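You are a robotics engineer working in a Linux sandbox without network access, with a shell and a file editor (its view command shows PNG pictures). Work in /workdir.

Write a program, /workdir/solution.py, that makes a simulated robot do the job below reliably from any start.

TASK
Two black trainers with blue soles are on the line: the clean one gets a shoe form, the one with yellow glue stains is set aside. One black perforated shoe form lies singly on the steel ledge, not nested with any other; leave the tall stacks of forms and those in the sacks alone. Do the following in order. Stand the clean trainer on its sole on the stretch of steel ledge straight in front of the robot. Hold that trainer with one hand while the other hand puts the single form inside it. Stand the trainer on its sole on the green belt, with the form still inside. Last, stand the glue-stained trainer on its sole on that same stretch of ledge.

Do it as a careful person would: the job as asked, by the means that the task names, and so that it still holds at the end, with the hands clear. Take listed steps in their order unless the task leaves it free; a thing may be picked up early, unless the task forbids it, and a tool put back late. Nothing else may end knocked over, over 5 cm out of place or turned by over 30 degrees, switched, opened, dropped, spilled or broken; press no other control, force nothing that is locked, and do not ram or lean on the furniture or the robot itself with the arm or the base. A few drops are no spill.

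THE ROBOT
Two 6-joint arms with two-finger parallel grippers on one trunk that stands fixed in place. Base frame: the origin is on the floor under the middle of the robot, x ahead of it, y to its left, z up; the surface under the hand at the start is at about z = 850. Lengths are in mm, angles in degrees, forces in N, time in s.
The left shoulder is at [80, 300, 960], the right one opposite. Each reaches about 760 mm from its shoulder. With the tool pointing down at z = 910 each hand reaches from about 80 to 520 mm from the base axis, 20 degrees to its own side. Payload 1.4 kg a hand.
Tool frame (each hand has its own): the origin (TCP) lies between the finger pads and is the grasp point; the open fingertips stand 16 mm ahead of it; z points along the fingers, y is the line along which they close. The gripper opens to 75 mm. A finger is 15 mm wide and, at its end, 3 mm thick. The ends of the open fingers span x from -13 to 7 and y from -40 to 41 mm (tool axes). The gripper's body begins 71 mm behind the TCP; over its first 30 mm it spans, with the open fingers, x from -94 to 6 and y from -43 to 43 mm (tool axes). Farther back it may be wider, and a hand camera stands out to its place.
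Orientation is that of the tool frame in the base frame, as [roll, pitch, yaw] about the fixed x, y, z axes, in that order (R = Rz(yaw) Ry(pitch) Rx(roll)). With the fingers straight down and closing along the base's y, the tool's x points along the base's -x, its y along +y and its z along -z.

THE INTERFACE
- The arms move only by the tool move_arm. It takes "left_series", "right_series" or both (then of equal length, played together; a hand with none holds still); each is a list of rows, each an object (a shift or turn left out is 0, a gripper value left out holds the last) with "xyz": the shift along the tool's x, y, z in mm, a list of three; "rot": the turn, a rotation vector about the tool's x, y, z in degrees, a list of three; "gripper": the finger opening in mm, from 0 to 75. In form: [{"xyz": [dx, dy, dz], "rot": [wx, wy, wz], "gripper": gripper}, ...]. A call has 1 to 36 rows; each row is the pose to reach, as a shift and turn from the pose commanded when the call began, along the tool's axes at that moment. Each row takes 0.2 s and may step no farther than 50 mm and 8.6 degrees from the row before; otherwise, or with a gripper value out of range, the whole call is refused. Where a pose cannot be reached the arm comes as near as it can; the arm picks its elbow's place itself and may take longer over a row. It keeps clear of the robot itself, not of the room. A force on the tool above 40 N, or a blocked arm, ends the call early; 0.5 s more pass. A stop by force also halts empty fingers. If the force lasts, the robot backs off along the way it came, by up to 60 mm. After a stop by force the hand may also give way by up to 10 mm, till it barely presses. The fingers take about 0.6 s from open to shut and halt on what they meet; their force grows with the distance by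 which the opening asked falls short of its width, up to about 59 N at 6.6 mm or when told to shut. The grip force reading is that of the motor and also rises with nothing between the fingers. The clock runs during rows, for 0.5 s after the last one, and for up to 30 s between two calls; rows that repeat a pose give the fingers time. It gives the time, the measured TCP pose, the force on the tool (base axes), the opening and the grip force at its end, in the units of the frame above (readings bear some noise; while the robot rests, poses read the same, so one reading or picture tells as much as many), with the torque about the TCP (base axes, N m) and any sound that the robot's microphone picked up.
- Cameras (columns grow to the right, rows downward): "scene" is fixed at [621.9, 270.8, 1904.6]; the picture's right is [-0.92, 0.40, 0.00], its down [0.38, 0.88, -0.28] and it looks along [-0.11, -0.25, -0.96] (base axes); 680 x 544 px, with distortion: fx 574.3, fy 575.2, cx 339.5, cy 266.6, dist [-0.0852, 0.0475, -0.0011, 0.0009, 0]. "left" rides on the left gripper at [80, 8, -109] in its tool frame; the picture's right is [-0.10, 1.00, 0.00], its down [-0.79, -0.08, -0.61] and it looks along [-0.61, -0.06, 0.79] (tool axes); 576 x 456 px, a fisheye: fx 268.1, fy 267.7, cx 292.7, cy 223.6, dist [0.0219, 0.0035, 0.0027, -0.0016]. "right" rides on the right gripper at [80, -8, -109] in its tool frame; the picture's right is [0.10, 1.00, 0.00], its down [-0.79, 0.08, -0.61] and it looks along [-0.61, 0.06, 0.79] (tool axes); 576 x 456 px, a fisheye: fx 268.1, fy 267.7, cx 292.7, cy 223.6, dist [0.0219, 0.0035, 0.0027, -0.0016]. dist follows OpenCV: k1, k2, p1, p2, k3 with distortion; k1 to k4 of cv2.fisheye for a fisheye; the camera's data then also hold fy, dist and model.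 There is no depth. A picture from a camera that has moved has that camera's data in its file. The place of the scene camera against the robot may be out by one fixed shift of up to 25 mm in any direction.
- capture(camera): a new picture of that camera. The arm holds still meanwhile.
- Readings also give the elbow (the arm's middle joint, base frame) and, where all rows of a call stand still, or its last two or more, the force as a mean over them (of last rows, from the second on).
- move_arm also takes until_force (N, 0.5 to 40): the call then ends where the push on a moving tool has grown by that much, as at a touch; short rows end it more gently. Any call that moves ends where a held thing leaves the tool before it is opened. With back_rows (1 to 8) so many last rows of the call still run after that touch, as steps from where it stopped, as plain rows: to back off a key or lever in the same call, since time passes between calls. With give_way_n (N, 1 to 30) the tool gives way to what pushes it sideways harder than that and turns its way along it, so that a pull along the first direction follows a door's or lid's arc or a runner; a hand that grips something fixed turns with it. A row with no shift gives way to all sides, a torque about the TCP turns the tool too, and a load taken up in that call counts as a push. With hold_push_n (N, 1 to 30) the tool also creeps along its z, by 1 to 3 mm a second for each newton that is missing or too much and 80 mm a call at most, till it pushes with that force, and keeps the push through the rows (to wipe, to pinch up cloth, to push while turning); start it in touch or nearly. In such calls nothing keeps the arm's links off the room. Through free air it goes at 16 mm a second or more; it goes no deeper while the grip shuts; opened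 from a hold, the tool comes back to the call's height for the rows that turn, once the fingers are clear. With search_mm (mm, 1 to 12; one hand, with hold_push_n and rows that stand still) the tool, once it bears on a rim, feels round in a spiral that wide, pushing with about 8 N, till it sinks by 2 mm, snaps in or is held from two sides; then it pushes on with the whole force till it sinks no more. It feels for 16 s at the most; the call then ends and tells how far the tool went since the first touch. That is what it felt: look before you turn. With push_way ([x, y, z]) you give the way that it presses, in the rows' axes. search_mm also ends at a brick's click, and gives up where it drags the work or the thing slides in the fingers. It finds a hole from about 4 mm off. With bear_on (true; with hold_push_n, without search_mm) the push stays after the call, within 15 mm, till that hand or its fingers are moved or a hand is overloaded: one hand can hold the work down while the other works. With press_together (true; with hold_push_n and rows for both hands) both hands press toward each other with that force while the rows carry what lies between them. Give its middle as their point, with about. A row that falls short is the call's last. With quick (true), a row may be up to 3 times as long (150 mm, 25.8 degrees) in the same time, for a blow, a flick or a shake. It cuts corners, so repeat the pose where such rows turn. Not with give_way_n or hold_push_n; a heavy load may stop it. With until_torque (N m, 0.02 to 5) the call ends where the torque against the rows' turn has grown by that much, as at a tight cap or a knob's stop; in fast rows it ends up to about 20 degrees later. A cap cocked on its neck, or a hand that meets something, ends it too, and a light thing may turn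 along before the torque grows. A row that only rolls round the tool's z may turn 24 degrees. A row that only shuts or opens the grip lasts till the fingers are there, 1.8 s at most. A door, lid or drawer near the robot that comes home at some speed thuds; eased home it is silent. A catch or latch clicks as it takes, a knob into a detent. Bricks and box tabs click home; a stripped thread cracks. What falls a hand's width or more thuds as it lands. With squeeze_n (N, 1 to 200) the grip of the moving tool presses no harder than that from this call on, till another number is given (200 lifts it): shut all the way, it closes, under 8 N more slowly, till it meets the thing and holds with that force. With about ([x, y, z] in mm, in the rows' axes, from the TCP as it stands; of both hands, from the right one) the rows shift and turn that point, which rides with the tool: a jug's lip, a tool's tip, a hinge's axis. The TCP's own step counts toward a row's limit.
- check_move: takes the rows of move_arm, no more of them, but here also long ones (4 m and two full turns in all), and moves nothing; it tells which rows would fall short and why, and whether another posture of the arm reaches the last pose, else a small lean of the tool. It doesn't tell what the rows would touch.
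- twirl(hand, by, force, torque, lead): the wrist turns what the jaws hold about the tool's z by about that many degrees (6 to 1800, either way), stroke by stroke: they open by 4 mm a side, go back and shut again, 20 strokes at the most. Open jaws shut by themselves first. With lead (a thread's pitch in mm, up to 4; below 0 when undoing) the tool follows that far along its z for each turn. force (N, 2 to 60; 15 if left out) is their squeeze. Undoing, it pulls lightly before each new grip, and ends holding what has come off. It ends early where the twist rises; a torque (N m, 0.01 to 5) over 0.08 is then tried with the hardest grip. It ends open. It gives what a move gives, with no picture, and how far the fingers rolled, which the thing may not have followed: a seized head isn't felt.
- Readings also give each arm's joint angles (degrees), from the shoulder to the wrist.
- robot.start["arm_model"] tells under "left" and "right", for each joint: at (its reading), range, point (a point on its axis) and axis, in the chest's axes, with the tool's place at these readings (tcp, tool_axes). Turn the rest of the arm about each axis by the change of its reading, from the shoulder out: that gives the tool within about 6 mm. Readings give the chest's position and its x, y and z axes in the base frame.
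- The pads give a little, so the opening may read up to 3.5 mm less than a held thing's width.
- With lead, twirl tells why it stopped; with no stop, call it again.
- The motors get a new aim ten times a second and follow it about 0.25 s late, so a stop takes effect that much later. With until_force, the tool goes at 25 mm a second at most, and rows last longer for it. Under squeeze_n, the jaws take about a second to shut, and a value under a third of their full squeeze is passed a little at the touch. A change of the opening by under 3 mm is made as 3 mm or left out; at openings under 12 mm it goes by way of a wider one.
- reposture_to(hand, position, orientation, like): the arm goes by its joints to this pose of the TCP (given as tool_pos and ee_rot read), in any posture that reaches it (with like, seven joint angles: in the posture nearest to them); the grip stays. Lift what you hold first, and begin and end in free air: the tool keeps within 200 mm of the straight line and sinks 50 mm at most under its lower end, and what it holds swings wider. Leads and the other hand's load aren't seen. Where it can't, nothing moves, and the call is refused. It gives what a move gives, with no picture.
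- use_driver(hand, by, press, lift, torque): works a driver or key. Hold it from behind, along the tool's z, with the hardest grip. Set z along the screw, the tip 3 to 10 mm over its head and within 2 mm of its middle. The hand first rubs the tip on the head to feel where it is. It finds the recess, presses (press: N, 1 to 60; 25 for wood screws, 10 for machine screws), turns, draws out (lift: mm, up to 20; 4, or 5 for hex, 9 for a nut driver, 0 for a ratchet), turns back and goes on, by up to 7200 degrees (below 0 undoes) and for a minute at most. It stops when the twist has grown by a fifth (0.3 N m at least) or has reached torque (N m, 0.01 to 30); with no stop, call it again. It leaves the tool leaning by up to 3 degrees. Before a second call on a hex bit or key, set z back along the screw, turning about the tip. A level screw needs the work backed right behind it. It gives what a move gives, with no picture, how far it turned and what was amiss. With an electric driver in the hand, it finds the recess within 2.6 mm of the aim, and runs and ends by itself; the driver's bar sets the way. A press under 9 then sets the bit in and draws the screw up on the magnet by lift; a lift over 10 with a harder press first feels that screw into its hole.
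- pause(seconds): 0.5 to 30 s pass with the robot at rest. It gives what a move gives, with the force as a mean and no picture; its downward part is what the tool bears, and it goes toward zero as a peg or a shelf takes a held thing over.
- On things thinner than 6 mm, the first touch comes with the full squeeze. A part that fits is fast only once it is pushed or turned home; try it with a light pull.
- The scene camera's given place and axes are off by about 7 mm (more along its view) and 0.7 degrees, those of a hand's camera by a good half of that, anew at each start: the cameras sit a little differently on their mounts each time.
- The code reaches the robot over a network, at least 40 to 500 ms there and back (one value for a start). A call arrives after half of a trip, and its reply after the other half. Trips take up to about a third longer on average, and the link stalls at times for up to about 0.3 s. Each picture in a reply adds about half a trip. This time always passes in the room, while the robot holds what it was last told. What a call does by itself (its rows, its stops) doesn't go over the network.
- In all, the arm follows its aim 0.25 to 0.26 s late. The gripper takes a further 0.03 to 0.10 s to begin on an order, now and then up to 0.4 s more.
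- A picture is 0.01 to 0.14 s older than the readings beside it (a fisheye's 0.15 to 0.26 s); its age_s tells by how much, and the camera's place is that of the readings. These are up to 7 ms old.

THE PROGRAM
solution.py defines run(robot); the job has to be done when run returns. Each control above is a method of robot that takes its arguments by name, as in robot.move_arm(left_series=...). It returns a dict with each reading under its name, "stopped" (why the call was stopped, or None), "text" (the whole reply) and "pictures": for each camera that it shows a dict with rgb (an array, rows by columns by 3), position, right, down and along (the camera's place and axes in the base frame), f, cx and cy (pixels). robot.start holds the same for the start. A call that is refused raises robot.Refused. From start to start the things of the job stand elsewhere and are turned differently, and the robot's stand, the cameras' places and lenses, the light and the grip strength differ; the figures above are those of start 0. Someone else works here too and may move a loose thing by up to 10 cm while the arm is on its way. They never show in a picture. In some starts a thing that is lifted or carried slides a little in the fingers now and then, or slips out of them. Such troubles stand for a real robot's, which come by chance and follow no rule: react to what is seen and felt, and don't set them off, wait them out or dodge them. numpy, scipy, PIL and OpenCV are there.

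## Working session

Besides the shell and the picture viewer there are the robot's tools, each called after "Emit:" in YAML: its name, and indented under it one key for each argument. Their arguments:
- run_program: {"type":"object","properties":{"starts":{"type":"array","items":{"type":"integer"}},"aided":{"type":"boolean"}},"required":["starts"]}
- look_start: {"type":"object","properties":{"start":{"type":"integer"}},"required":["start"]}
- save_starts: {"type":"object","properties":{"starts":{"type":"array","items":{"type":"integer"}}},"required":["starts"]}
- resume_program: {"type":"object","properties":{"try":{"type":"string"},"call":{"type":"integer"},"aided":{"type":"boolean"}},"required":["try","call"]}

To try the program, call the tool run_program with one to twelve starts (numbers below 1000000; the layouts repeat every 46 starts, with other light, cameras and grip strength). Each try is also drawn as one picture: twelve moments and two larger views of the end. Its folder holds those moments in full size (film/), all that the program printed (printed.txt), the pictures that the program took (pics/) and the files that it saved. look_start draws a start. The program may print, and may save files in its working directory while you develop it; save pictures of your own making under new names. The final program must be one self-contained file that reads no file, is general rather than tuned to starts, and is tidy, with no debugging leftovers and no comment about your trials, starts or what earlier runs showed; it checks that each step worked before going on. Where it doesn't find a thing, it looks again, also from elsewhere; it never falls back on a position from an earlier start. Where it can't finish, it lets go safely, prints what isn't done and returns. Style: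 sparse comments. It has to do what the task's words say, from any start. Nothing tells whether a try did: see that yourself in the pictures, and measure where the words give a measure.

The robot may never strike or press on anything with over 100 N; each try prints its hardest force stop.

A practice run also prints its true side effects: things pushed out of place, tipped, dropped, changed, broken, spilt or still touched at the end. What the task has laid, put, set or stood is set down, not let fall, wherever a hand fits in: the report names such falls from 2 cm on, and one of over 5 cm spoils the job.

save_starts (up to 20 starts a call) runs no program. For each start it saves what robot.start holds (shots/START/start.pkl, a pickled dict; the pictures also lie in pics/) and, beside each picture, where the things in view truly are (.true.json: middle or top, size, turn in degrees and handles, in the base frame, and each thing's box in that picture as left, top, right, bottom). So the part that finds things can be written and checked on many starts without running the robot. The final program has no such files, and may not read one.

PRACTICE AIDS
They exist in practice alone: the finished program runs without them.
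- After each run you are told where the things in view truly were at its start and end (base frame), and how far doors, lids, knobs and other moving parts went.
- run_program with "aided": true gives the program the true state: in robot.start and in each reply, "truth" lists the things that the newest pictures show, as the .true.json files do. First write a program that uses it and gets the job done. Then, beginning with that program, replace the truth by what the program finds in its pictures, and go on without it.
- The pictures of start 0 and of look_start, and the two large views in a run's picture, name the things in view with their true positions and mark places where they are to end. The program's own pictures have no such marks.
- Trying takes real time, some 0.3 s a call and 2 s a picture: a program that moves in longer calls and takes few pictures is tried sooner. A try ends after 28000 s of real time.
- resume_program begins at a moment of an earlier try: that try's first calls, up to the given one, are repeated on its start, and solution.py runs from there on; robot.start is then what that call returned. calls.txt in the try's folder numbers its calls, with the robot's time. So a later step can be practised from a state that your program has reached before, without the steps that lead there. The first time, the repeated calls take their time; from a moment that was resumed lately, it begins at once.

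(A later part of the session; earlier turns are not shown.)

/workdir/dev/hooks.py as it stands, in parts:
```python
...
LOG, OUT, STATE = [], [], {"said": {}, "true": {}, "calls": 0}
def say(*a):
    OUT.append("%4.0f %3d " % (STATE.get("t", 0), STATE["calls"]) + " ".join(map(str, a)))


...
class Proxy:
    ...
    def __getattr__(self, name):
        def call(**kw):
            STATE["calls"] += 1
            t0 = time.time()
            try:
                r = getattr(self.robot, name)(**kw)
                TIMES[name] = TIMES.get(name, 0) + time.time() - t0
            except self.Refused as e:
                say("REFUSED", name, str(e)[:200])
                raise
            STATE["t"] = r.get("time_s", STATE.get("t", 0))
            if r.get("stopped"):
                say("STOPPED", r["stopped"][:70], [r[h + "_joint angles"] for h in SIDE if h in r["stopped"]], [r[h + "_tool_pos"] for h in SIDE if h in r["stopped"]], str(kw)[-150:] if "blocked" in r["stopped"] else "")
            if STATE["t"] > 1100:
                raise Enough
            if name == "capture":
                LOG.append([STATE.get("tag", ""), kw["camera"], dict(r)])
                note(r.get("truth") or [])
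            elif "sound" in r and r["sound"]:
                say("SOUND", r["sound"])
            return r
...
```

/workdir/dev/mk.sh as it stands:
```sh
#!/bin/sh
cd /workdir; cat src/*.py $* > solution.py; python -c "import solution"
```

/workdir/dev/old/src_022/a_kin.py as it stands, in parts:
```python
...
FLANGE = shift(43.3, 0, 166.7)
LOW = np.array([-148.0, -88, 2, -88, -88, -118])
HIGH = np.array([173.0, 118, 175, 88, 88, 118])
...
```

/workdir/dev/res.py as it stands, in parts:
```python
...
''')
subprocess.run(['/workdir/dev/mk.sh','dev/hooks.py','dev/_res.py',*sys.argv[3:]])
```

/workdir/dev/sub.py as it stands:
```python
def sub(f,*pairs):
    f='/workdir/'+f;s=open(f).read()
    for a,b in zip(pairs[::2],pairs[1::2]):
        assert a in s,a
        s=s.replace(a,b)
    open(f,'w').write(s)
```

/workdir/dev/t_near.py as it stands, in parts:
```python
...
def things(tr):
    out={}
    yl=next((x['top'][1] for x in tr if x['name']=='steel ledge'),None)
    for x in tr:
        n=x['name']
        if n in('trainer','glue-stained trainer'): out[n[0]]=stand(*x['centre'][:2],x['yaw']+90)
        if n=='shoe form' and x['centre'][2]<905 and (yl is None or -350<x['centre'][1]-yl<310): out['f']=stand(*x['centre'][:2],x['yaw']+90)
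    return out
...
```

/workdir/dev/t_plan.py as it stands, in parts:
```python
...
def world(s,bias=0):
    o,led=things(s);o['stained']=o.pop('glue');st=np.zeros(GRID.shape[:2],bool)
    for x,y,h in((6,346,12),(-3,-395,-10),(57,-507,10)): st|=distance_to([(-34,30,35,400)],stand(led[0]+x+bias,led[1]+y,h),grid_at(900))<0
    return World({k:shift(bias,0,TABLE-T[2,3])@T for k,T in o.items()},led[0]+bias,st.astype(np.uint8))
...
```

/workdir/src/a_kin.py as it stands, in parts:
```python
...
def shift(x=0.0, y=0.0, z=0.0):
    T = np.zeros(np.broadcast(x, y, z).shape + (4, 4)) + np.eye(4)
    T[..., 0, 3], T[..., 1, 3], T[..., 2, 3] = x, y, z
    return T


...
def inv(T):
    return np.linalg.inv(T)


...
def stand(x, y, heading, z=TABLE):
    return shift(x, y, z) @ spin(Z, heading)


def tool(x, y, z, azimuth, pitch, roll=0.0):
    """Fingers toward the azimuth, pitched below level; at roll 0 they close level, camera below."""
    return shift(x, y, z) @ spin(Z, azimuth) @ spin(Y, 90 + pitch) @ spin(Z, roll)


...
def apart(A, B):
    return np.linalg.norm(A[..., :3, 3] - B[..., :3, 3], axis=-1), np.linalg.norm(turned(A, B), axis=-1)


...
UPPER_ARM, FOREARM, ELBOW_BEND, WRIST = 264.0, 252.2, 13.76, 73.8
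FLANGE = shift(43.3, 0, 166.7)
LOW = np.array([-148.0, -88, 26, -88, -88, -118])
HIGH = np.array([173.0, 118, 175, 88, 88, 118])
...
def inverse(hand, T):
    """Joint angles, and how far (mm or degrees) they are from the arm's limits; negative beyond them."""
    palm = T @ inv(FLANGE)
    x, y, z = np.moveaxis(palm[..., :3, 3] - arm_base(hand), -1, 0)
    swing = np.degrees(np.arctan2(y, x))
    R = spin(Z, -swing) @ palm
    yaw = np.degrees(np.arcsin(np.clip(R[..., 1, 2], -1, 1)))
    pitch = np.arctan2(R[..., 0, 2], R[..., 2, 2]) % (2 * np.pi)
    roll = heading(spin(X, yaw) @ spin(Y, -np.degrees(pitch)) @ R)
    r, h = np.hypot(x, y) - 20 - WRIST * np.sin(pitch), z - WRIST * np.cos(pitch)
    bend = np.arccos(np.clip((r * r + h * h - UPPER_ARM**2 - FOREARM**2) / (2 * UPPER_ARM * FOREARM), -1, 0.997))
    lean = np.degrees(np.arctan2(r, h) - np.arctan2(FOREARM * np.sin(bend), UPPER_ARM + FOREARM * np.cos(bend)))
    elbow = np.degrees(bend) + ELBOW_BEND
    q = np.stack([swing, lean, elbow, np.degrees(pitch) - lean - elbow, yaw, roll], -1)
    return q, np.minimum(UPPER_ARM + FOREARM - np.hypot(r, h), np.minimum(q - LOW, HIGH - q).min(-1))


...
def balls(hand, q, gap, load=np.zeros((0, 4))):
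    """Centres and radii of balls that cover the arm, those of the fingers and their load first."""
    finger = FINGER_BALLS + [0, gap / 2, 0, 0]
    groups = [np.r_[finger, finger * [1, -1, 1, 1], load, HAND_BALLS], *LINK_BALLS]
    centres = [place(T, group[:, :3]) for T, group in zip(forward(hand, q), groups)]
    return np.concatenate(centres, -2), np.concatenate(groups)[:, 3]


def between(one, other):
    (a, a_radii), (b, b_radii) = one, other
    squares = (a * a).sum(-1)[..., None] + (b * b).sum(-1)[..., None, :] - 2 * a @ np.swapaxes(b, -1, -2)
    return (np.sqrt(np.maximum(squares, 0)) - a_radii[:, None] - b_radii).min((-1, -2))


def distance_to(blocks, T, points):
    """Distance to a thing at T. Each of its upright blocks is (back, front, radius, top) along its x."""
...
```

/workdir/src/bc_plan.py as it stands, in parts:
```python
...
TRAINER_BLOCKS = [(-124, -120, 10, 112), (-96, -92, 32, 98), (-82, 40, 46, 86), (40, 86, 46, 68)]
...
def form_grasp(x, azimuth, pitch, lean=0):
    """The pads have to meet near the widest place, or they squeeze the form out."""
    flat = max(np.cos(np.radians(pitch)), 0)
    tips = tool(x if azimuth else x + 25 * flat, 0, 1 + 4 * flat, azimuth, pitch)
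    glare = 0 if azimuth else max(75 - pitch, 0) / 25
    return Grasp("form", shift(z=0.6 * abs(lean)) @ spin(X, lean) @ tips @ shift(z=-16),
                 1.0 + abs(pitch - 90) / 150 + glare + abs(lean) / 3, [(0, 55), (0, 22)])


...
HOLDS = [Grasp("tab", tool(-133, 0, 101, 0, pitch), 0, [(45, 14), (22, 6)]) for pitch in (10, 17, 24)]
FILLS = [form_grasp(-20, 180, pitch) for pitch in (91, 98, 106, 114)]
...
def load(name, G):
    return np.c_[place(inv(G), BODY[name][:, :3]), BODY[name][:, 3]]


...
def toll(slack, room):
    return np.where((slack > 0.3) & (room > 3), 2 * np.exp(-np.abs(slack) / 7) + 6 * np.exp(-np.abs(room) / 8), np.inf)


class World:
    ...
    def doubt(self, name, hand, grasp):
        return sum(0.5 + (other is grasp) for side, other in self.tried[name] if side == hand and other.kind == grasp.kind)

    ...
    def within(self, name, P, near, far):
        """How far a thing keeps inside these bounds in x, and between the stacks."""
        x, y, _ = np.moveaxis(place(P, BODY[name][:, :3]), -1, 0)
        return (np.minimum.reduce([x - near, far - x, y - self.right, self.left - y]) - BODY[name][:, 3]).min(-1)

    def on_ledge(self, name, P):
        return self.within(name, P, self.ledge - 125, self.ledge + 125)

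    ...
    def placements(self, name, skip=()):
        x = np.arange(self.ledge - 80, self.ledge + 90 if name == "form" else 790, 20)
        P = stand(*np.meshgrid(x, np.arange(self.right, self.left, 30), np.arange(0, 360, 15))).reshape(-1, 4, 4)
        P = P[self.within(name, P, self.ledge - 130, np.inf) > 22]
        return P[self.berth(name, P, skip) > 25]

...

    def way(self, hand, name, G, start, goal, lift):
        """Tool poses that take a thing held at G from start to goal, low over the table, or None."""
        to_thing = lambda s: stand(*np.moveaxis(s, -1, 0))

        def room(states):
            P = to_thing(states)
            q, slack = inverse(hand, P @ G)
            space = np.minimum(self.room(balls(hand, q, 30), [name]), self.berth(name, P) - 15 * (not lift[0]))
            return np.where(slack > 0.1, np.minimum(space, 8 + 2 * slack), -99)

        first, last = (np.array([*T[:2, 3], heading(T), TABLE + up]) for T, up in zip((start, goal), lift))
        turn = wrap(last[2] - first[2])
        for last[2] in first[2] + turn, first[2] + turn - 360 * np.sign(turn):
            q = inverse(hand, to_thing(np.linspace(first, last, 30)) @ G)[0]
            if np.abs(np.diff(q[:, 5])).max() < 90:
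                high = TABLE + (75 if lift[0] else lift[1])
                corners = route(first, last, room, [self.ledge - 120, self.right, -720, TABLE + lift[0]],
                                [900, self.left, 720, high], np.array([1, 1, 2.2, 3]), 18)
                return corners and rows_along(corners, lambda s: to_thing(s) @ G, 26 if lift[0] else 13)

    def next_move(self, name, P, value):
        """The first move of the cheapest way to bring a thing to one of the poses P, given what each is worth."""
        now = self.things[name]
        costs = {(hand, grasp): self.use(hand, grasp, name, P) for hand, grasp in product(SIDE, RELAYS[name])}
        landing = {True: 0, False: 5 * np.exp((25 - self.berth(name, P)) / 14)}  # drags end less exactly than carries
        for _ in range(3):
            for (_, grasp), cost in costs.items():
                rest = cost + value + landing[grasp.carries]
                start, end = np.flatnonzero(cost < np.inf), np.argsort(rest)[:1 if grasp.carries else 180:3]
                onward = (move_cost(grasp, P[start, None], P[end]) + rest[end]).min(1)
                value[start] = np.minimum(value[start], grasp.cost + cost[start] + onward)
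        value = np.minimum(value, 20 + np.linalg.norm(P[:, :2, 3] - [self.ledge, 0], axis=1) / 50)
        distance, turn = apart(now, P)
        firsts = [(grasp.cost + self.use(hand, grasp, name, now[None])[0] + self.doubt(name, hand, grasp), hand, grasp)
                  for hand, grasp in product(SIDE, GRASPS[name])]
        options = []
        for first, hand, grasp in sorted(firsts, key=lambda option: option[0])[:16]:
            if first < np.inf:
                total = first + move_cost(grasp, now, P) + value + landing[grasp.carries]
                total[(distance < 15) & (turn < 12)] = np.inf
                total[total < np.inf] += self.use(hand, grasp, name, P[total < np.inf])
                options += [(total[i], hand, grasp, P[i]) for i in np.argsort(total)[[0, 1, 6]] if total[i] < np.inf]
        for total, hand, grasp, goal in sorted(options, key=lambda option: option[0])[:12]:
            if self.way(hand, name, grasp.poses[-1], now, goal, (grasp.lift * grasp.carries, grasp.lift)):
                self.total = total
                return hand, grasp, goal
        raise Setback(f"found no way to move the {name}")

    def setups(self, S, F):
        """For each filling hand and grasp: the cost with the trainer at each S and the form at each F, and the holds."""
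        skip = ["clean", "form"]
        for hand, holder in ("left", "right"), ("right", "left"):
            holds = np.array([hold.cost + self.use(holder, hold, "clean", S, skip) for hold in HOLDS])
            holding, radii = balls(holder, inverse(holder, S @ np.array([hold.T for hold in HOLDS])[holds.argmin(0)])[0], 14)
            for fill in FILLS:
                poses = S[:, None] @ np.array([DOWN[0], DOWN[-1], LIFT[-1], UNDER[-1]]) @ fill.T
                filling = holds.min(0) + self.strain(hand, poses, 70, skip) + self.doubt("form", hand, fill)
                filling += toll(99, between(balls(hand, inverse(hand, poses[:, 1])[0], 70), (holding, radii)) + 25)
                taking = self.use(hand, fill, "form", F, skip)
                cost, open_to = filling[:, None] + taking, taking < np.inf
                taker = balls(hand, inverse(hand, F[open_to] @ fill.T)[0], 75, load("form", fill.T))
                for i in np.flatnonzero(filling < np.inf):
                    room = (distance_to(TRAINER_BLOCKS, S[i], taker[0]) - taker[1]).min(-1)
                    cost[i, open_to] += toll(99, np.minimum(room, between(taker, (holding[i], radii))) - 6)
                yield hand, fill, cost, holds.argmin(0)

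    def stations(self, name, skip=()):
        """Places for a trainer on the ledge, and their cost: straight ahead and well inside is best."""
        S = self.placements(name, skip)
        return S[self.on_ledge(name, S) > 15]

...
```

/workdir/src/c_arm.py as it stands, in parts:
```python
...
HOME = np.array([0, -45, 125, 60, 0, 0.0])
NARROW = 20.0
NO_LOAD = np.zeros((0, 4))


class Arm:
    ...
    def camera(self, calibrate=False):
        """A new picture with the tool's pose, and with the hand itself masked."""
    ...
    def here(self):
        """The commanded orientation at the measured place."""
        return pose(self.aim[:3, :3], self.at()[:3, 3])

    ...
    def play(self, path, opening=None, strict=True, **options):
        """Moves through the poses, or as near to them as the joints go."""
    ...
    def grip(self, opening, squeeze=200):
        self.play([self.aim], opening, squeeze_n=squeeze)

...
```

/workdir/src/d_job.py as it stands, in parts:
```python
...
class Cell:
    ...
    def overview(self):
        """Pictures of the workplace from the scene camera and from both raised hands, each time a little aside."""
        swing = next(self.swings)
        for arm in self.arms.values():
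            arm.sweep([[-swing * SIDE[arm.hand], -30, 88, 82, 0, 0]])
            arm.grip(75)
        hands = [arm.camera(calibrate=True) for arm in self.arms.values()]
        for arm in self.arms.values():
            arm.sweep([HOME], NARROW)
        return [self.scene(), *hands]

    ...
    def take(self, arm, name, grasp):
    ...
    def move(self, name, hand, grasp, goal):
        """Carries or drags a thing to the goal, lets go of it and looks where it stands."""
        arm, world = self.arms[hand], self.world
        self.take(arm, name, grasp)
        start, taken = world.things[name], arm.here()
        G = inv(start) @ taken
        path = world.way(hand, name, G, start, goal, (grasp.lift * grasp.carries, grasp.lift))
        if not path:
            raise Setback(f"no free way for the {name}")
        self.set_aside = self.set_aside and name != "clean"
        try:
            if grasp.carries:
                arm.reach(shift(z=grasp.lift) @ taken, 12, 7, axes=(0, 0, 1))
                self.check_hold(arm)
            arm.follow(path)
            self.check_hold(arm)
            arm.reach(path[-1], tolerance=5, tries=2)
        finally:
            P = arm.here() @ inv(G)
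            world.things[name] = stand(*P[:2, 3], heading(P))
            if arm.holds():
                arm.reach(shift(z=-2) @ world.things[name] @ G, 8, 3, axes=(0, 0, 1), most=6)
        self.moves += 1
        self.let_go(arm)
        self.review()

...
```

```bash
cd /workdir; dev/lg 023_start9 | awk '$1>=112 && $1<=171 || $1>=225 && $1<=246 || $1>=505 && $1<=541' | grep -v SNAP | cut -c1-150; echo; dev/lg 023_start43 | grep -B7 -A3 -E "SETBACK" | cut -c1-140 | grep -v SNAP | head -24
```

```text
 112 56 TRUE c.dial 0 | c.ngue -19.7
 112 56 SETBACK the clean is not where it was
 112 56 look#10 clean 0.39 [0 1.5 -1 -7.3 -6.7 8.3 -0 ] tcp [97.9 42.2 109.4] lead [2 3 -4]
 112 56 taken r lead [2 3 -4] F [-5 -3 0] gap 42.0
 118 58 world clean 792,-39,161 | stained 814,-299,159 | form 467,78,104
 118 58 MOVE clean right dial-140/16 537,-105,-165 5.0
 130 62 look#12 clean 0.78 [-2.3 2.7 1.2 -5.4 -9.8 3.3 -1.1] tcp [85.2 46.2 109.4] lead [1 4 -2]
 135 67 look#13 clean 0.71 [-3.3 2.4 0.9 -8.1 -2.4 -1 0.2] tcp [63.9 11.6 93.8] lead [-1 1 -4]
 139 72 look#14 clean 0.70 [-2.2 2.6 1.4 -8.1 3.3 -1.5 -0.3] tcp [69.1 14 101.5] lead [1 1 16]
 144 77 TRUE c.ngue -12.4
 144 77 look#15 clean 0.65 [-3.5 2.6 1 -8.8 -2.5 -2.2 0.4] tcp [49.9 -0.7 86.6] lead [-1 -3 -15]
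 148 81 TRUE clean 786 -40 903 h160 t0 z848 | c.ngue -14.1
 148 81 look#16 clean 0.71 [-3.6 2.3 0.7 -9.1 -1.1 3 0.1] tcp [50.1 6.7 85.3] lead [-6 -0 -13]
 151 83 taken r lead [-4 -2 -12] F [1 1 1] gap 25.8
 158 86 followed r lead [-1 1 9] F [1 3 -4] gap 23.8
 158 87 TRUE clean 525 -86 905 h-130 t0 z850 | c.dial 62.6 | c.ngue -16.2
 162 91 letgo r lead [5 3 14] F [-1 0 -1] gap 23.8
 171 97 TRUE clean 517 -87 905 h-131 t0 z850
 171 97 world clean 525,-88,-130 | stained 814,-299,159 | form 467,78,104
 171 97 MOVE clean right wall180/53 377,-195,-90 1.4
 227 132 look#25 clean 0.61 [0.1 -2.3 -0.1 -9.8 -8.1 -3.8 1.1] tcp [-181.4 10.7 103.9] lead [2 -3 1]
 232 137 look#26 clean 0.69 [0.1 -2.4 0.1 -9.2 -0.1 0.9 -0.1] tcp [-152.7 0.6 104.9] lead [-0 -0 -4]
 236 142 look#27 clean 0.69 [-0.3 -3.1 0.3 -9.6 -0.7 -0.4 -0.1] tcp [-132.8 3.2 102.3] lead [-0 -1 -4]
 239 144 taken l lead [-0 -1 -4] F [-1 3 1] gap 13.9
 244 146 SETBACK the right arm stopped: out of reach
 244 146 taken r lead [-1 0 1] F [1 0 0] gap 33.6
 244 146 letgo l lead [0 -1 -3] F [-0 2 1] gap 13.9
 506 294 look#55 clean 0.71 [-0.3 -3.1 0.3 -9.5 -0.4 -0.1 -0.1] tcp [-134.2 2.1 100.8] lead [0 -2 -2]
 508 296 taken l lead [1 -2 -2] F [-2 2 0] gap 13.9
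 518 300 look#56 form 0.93 [0.2 0.4 0.9 1.1 -4.2 3.6 -0.7] tcp [-35.8 -3.1 75.3] lead [-0 4 -3]
 522 305 look#57 form 0.80 [-0.8 0.7 1.1 1.3 -1.1 -1.1 -0.1] tcp [-25.2 -3.4 44.1] lead [1 -0 5]
 526 309 look#58 form 0.82 [-1.3 0.9 1.1 1.5 0.4 -1.2 -0 ] tcp [-25.2 0.4 38.2] lead [3 -1 8]
 530 313 look#59 form 0.86 [-1 0.9 0.8 2.9 -0 2.1 0.2] tcp [-29.1 -1.4 22.4] lead [-2 -2 1]
 532 316 look#60 form 0.82 [-0.9 1 0.7 3.6 -1.3 1.8 0.1] tcp [-29.6 -1.2 22.9] lead [-2 -1 -8]
 539 318 SETBACK the right hand has no hold on the form
 539 318 taken r lead [-1 -1 -7] F [-2 -1 1] gap 0.6
 539 318 letgo r lead [-1 -1 -7] F [-2 -1 1] gap 0.6

 71 45 MOVE form right form-0/60 382,-100,105 3.5
 84 49 look#8 form 0.91 [-0.7 0.3 -0.8 -0.3 -7.4 0.2 0.5] tcp [-24.9 -8.1 73.7] lead [-2 4 -4]
 88 53 look#9 form 0.82 [-1.8 0.9 -0.7 -0.7 -0.6 -0.5 -0.1] tcp [-17.4 -0.4 35 ] lead [1 2 11]
 91 57 look#10 form 0.83 [-1.3 0.7 -0.5 1.3 0.6 1.1 -0.1] tcp [-18.4 0.8 22.9] lead [2 -1 3]
 94 60 look#11 form 0.85 [-1.7 1 -0.8 2.8 -0.2 0.3 0.2] tcp [-18.3 -0.6 23.4] lead [2 -2 -7]
 96 62 taken r lead [1 -2 -6] F [-0 0 1] gap 68.1
 100 64 STOPPED stopped in row 2 (right hand): the held thing left the tool; the comma [[0.1, -44.5, 0.0, 124.6, 60.5, 89.9, -0.1], [29.4, 5
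 100 65 SETBACK the right arm stopped: stopped in row 2 (right hand): the held thing left the tool; the commanded pose is now the measured o
 100 65 letgo r lead [-1 -2 -4] F [12 6 1] gap 22.1
 112 72 TRUE form 456 76 869 h109 t0 z850
 112 72 world clean 758,120,-11 | stained 843,-202,-6 | form 461,79,109
--
 546 368 MOVE stained right wall0/45 442,-10,75 1.3
 556 372 look#70 stained 0.90 [1.9 0.4 -0.4 -1.8 -4.6 0.3 0.1] tcp [-73.1 -38.8 119.4] lead [1 1 -3]
 558 375 look#71 stained 0.86 [1.8 0.1 -0.4 -1.8 -0.2 -0.2 0 ] tcp [-54 -37.4 101.1] lead [4 1 -3]
 563 380 look#72 stained 0.72 [1.4 0.6 -0.4 -2.4 -1 -1.1 -0.1] tcp [-52.4 -36.9 57.2] lead [3 1 6]
 567 385 look#73 stained 0.72 [1.5 0.5 -0.3 -2.6 -0.1 -0.1 -0 ] tcp [-52.1 -36.9 60.9] lead [2 0 12]
 570 387 taken r lead [1 1 11] F [0 0 0] gap 5.2
 571 388 SETBACK the right hand has no hold on the stained
 571 388 letgo r lead [3 2 14] F [1 -0 1] gap 1.8
 580 394 TRUE stained 680 -200 903 h0 t0 z848
 580 394 world clean 787,84,15 | stained 688,-198,-0
```

```bash
cd /workdir; cp -r src dev/old/src_023; cat > /tmp/e.py <<'E'
exec(open('/workdir/dev/sub.py').read())
sub('src/a_kin.py','[-148.0, -88, 26,','[-148.0, -88, 2,','-1, 0.997))','-1, 0.978))','np.minimum(UPPER_ARM + FOREARM - np.hypot(r, h),','np.minimum(UPPER_ARM + FOREARM - 2 - np.hypot(r, h),')
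sub('src/bc_plan.py','''    flat = max(np.cos(np.radians(pitch)), 0)
    tips = tool(x if azimuth else x + 25 * flat, 0, 1 + 4 * flat, azimuth, pitch)
''','''    flat = np.cos(np.radians(pitch))
    tips = tool(x + 25 * max(-flat if azimuth else flat, 0), 0, 1 + max(4 * flat, -9 * flat), azimuth, pitch)
''',
'np.arange(self.ledge - 80, self.ledge + 90 if','np.arange(self.ledge - 68, self.ledge + 90 if',
'self.within(name, P, self.ledge - 130, np.inf) > 22]','self.within(name, P, self.ledge - 125, np.inf) > 10]',
'S[self.on_ledge(name, S) > 15]','S[self.on_ledge(name, S) > 10]',
'sum(0.5 + (other is grasp) for','sum(0.7 + 2 * (other is grasp) for')
sub('src/d_job.py','''        hands = [arm.camera(calibrate=True) for arm in self.arms.values()]
''','''        hands = [arm.camera(calibrate=True) for arm in self.arms.values()]
        for cam in hands:
            cam.T = shift(-SAG_BACK) @ cam.T
''','''        self.take(arm, name, grasp)
        start, taken = world.things[name], arm.here()
        G = inv(start) @ taken
        path = world.way(hand, name, G, start, goal, (grasp.lift * grasp.carries, grasp.lift))
        if not path:
''','''        seen = world.things[name]
        self.take(arm, name, grasp)
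        start, taken = world.things[name], arm.here()
        G = inv(start) @ taken
        # Near by, the arm's readings differ from the scene camera by as much as they do here.
        offset = (start - seen)[:2, 3] * np.exp(-apart(seen, goal)[0] / 250)
        path = (world.way(hand, name, G, start, shift(*offset) @ goal, grasp)
                or world.way(hand, name, G, start, goal, grasp))
        if not path:
''')
sub('src/bc_plan.py','def way(self, hand, name, G, start, goal, lift):','def way(self, hand, name, G, start, goal, grasp):',
'''        to_thing = lambda s: stand(*np.moveaxis(s, -1, 0))
''','''        to_thing = lambda s: stand(*np.moveaxis(s, -1, 0))
        lift = grasp.lift * grasp.carries, grasp.lift
''','now, goal, (grasp.lift * grasp.carries, grasp.lift)):','now, goal, grasp):')
sub('src/c_arm.py','NARROW = 20.0\n','NARROW = 20.0\nSAG_BACK = 7.0  # an arm that leans back for an overview hangs this far behind its readings\n')
sub('dev/hooks.py','''            if STATE["t"] > 1100:''','''            if "out of reach" in r.get("text", ""):
                say("REACH", r["text"][:260].replace("\\n", " "))
            if STATE["t"] > 1100:''')
E
python /tmp/e.py; cat > /tmp/a.py <<'E'
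exec(open('/workdir/dev/env.py').read())
S,F=stand(383,-200,-92),stand(467,78,104)
qh,sh=inverse('left',S@HOLDS[2].T);print(qh,sh)
for P in FILLS[3].poses:
    q,s=inverse('right',F@P);a=balls('right',q,75);b=balls('left',qh,14)
    D=np.linalg.norm(a[0][:,None]-b[0],axis=-1)-a[1][:,None]-b[1];print(q,s,D.min(),np.unravel_index(D.argmin(),D.shape),D.shape)
E
python /tmp/a.py; for r in runs/023_*; do awk '/survey ledge/{print $5-substr($8,2)}' $r/log.txt; done | tr '\n' ' '; dev/lg 023_start39 | grep -B6 "out of reach" | cut -c1-130
```

```text
[-35.   21.6 105.6   2.1 -50.   32.1] 37.96952945782746
[ 30.6  60.3  34.   78.5  22.9 108. ] 6.035796572183983 -6.428953747790366 (np.int64(8), np.int64(10)) (30, 30)
[ 30.6  58.8  44.3  69.6  22.9 108. ] 9.971320971473503 11.401610621209429 (np.int64(11), np.int64(10)) (30, 30)
[ 30.6  59.1  48.8  64.8  22.9 108. ] 9.971320971473503 14.989282750405593 (np.int64(26), np.int64(12)) (30, 30)
7 10 13 13 12 13 14 3 7 12 12 7  336 244 TRUE form in -36 -2 41 h-83 t0 z872
 336 244 look#48 clean 0.72 [-0.3 0.4 1 -1.4 0.3 0.2 -0 ] tcp [-52.1 37.8 62.9] lead [-5 4 -1]
 338 246 taken l lead [-4 3 -0] F [2 -3 0] gap 5.2
 346 251 followed l lead [12 -1 14] F [3 -3 -1] gap 5.2
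 346 252 TRUE clean 641 70 940 h14 t5 z877 | form in -39 -3 51 h17 t5 z903
 350 255 letgo l lead [11 -1 10] F [2 -2 1] gap 5.2
 352 257 SETBACK the left arm stopped: out of reach
```

```bash
cd /workdir; cat > /tmp/e.py <<'E'
exec(open('/workdir/dev/sub.py').read())
sub('src/c_arm.py','SAG_BACK = 7.0','SAG_BACK = 9.0','self.play([self.aim], opening, squeeze_n=squeeze)','self.play([self.aim], opening, strict=False, squeeze_n=squeeze)')
sub('src/bc_plan.py','''                taker = balls(hand, inverse(hand, F[open_to] @ fill.T)[0], 75, load("form", fill.T))
                for i in np.flatnonzero(filling < np.inf):
                    room = (distance_to(TRAINER_BLOCKS, S[i], taker[0]) - taker[1]).min(-1)
                    cost[i, open_to] += toll(99, np.minimum(room, between(taker, (holding[i], radii))) - 6)
''','''                above, taker = (balls(hand, inverse(hand, F[open_to] @ T)[0], 75, load("form", fill.T))
                                for T in fill.poses[[0, -1]])
                for i in np.flatnonzero(filling < np.inf):
                    room = (distance_to(TRAINER_BLOCKS, S[i], taker[0]) - taker[1]).min(-1)
                    cost[i, open_to] += toll(99, np.minimum(room - 6, between(above, (holding[i], radii)) - 30))
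''')
E
python /tmp/e.py; dev/mk.sh dev/hooks.py && time dev/plans
```

```text
 0 Fl Cld170 Clw180 FILLl82 [2.7] Crw0 Clt0 Srd100 11s
 1 Fr Crt0 Clw0 FILLr89 [1.9] Clw0 Crt0 Srw0 12s
 2 Fr Cld110[8] Crw180 FILLr89 [1.8] Clw0 Crt0 Srd-160 Srw180 12s
 3 Fr Cld-140[6] Crw180 FILLr89 [2.6] Clw0 Clt0 Srd-170 Srw180 14s
 4 Fl Fl Cld-90[11] Cld-150[6] Clw180 FILLl89 [2.0] Crw0 Clt0 Slt0 Slw0 15s
 5 Fr Crd180 Crw180 FILLr89 [2.2] Clw0 Clt0 Srd140 11s
 6 Fr Crd-100 Crw180 FILLr89 [1.7] Clw0 Clt0 Slt0 Srw0 13s
 7 Fr Crt78[8] Crt0 Clw0 FILLr89 [2.1] Clw0 Crt0 Srd-110 Srw180 16s
 8 Fl Fr Crt0 Clw0 FILLr89 [2.0] Clw0 Crt0 Srd-130 Srw180 15s
 9 Fl Fr Crd-140 Crw180 FILLr82 [2.8] Clw0 Crt0 Srd180 Srw180 17s
10 Fr Crd170 Crw180 FILLr82 [2.4] Clw0 Clt0 Srt0 Srw0 13s
11 Fr Cld-120[15] Crd-130 Crw180 FILLr89 [2.2] Clw0 Crt0 Srt-15[5] Srw0 15s
12 Fl Fl Cld80[5] Clw180 FILLl89 [1.9] Crw0 Clt0 Srd120 13s
13 Fl Cld-140[5] Clw180 Crw180 FILLr89 [2.3] Clw0 Srd180 12s
14 Fl Fl Fl Cld140[6] Clw180 FILLl89 [3.9] Cld-120 Sld-90[10] Slw180 12s
15 Fl Fl Fl Fl Clt90[11] Clt15[5] Clw0 Crw0 LOOP Crw0 Clt0 FAIL found no way to move the stained 22s
16 Fl Cld180 Clw180 FILLl89 [2.4] Crw0 Clt0 Srd130 12s
17 Clt-15 Clw0 FILLr82 [2.8] Clw0 Srd-110 Slw180 9s
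18 Fl Cld-160[5] Crw180 FILLr89 [2.8] Clw0 Srd110 10s
19 Fl Crd160[6] Crw180 Clw180 FILLl89 [2.2] Crw0 Crt0 Srw0 11s
20 Fr Clw0 FILLr89 [1.9] Clw0 Crt0 Srt0 Srw0 11s
22 Fr Fl Fl Cld-150[8] Cld180 Clw180 FILLl89 [2.4] Crw0 Clt0 Srd100 17s
23 Fl Clw0 Fr Clw0 FILLr82 [3.2] Clw0 Clt0 Srd130 11s
24 Fr Cld-170 Crw180 FILLr82 [2.3] Clw0 Crt0 Srd150 13s
25 Fr Crt90[9] Clt0 Clw0 FILLr89 [4.6] Clw0 Crt0 Srt0 Srw0 10s
26 Fl Fr Crd160 Crw180 FILLr89 [2.1] Clw0 Crt0 Srd90 13s
27 Fl Cld110 Clw180 FILLl89 [2.0] Crw0 Crt0 Srw0 11s
28 Fl Fr Clt78[9] Clw0 FILLr89 [3.1] Clw0 Crt0 Srt0 Srw0 9s
29 Fl Cld-120[8] Cld-170 Clw180 FILLl89 [2.1] Crw0 Clt0 Srd90 13s
30 Fr Crt0 Crw0 FILLl89 [2.2] Crw0 Clt0 Srd110 11s
31 Fr Crd-150 Crw180 FILLr89 [2.4] Clw0 Crt0 Srd150 12s
32 Fl Clt0 Crw0 FILLl89 [3.7] Crw0 Clt0 Srd-170[11] 12s
33 Fl Fr Crt0 Clw0 FILLr89 [3.3] Clw0 Clt0 Srd90 8s
34 Fl Clt0 Crw0 FILLl82 [2.8] Crw0 Clt0 Slt0 Slw0 14s
35 Fr Fr Crt0 Clw0 FILLr89 [2.6] Clw0 Crt0 Srd-120 Srw180 16s
36 Fr Fr Fr Cld-170[8] Clw180 FILLl89 [2.8] Crw0 Crt0 Srd160 13s
37 Fl Cld180 Clw180 FILLl89 [3.1] Crw0 Clt-15 Slt78[9] Slt0 Slw0 15s
38 Fr Crd-90 Crw180 FILLr89 [1.9] Clw0 Crt0 Srd-130 11s
39 Fr Crt-78[9] Crt0 Clw0 FILLr89 [1.9] Clw0 Crt0 Srd180 15s
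40 Fl Fr Cld-170 Crw180 FILLr89 [1.8] Clw0 Crt0 Srt0 Srw0 15s
41 Fr Fr Cld-160 Crw180 FILLr89 [2.3] Clw0 Clt0 Srw0 13s
42 Fr Crd-170 Crw180 FILLr89 [2.0] Clw0 Crt0 Srw0 11s
43 Fl Fr Clt15 Clw0 FILLr89 [2.3] Clw0 Clt0 Srt0 Srw0 16s
44 Fl Cld170[7] Clw180 FILLl89 [2.2] Crw0 Clw0 Slt15 Slw0 13s
45 Fl Cld160 Clw180 FILLl82 [2.8] Crw0 Clt0 Slt0 Slw0 14s
real	4m53.968s
user	9m19.612s
sys	0m12.857s
```

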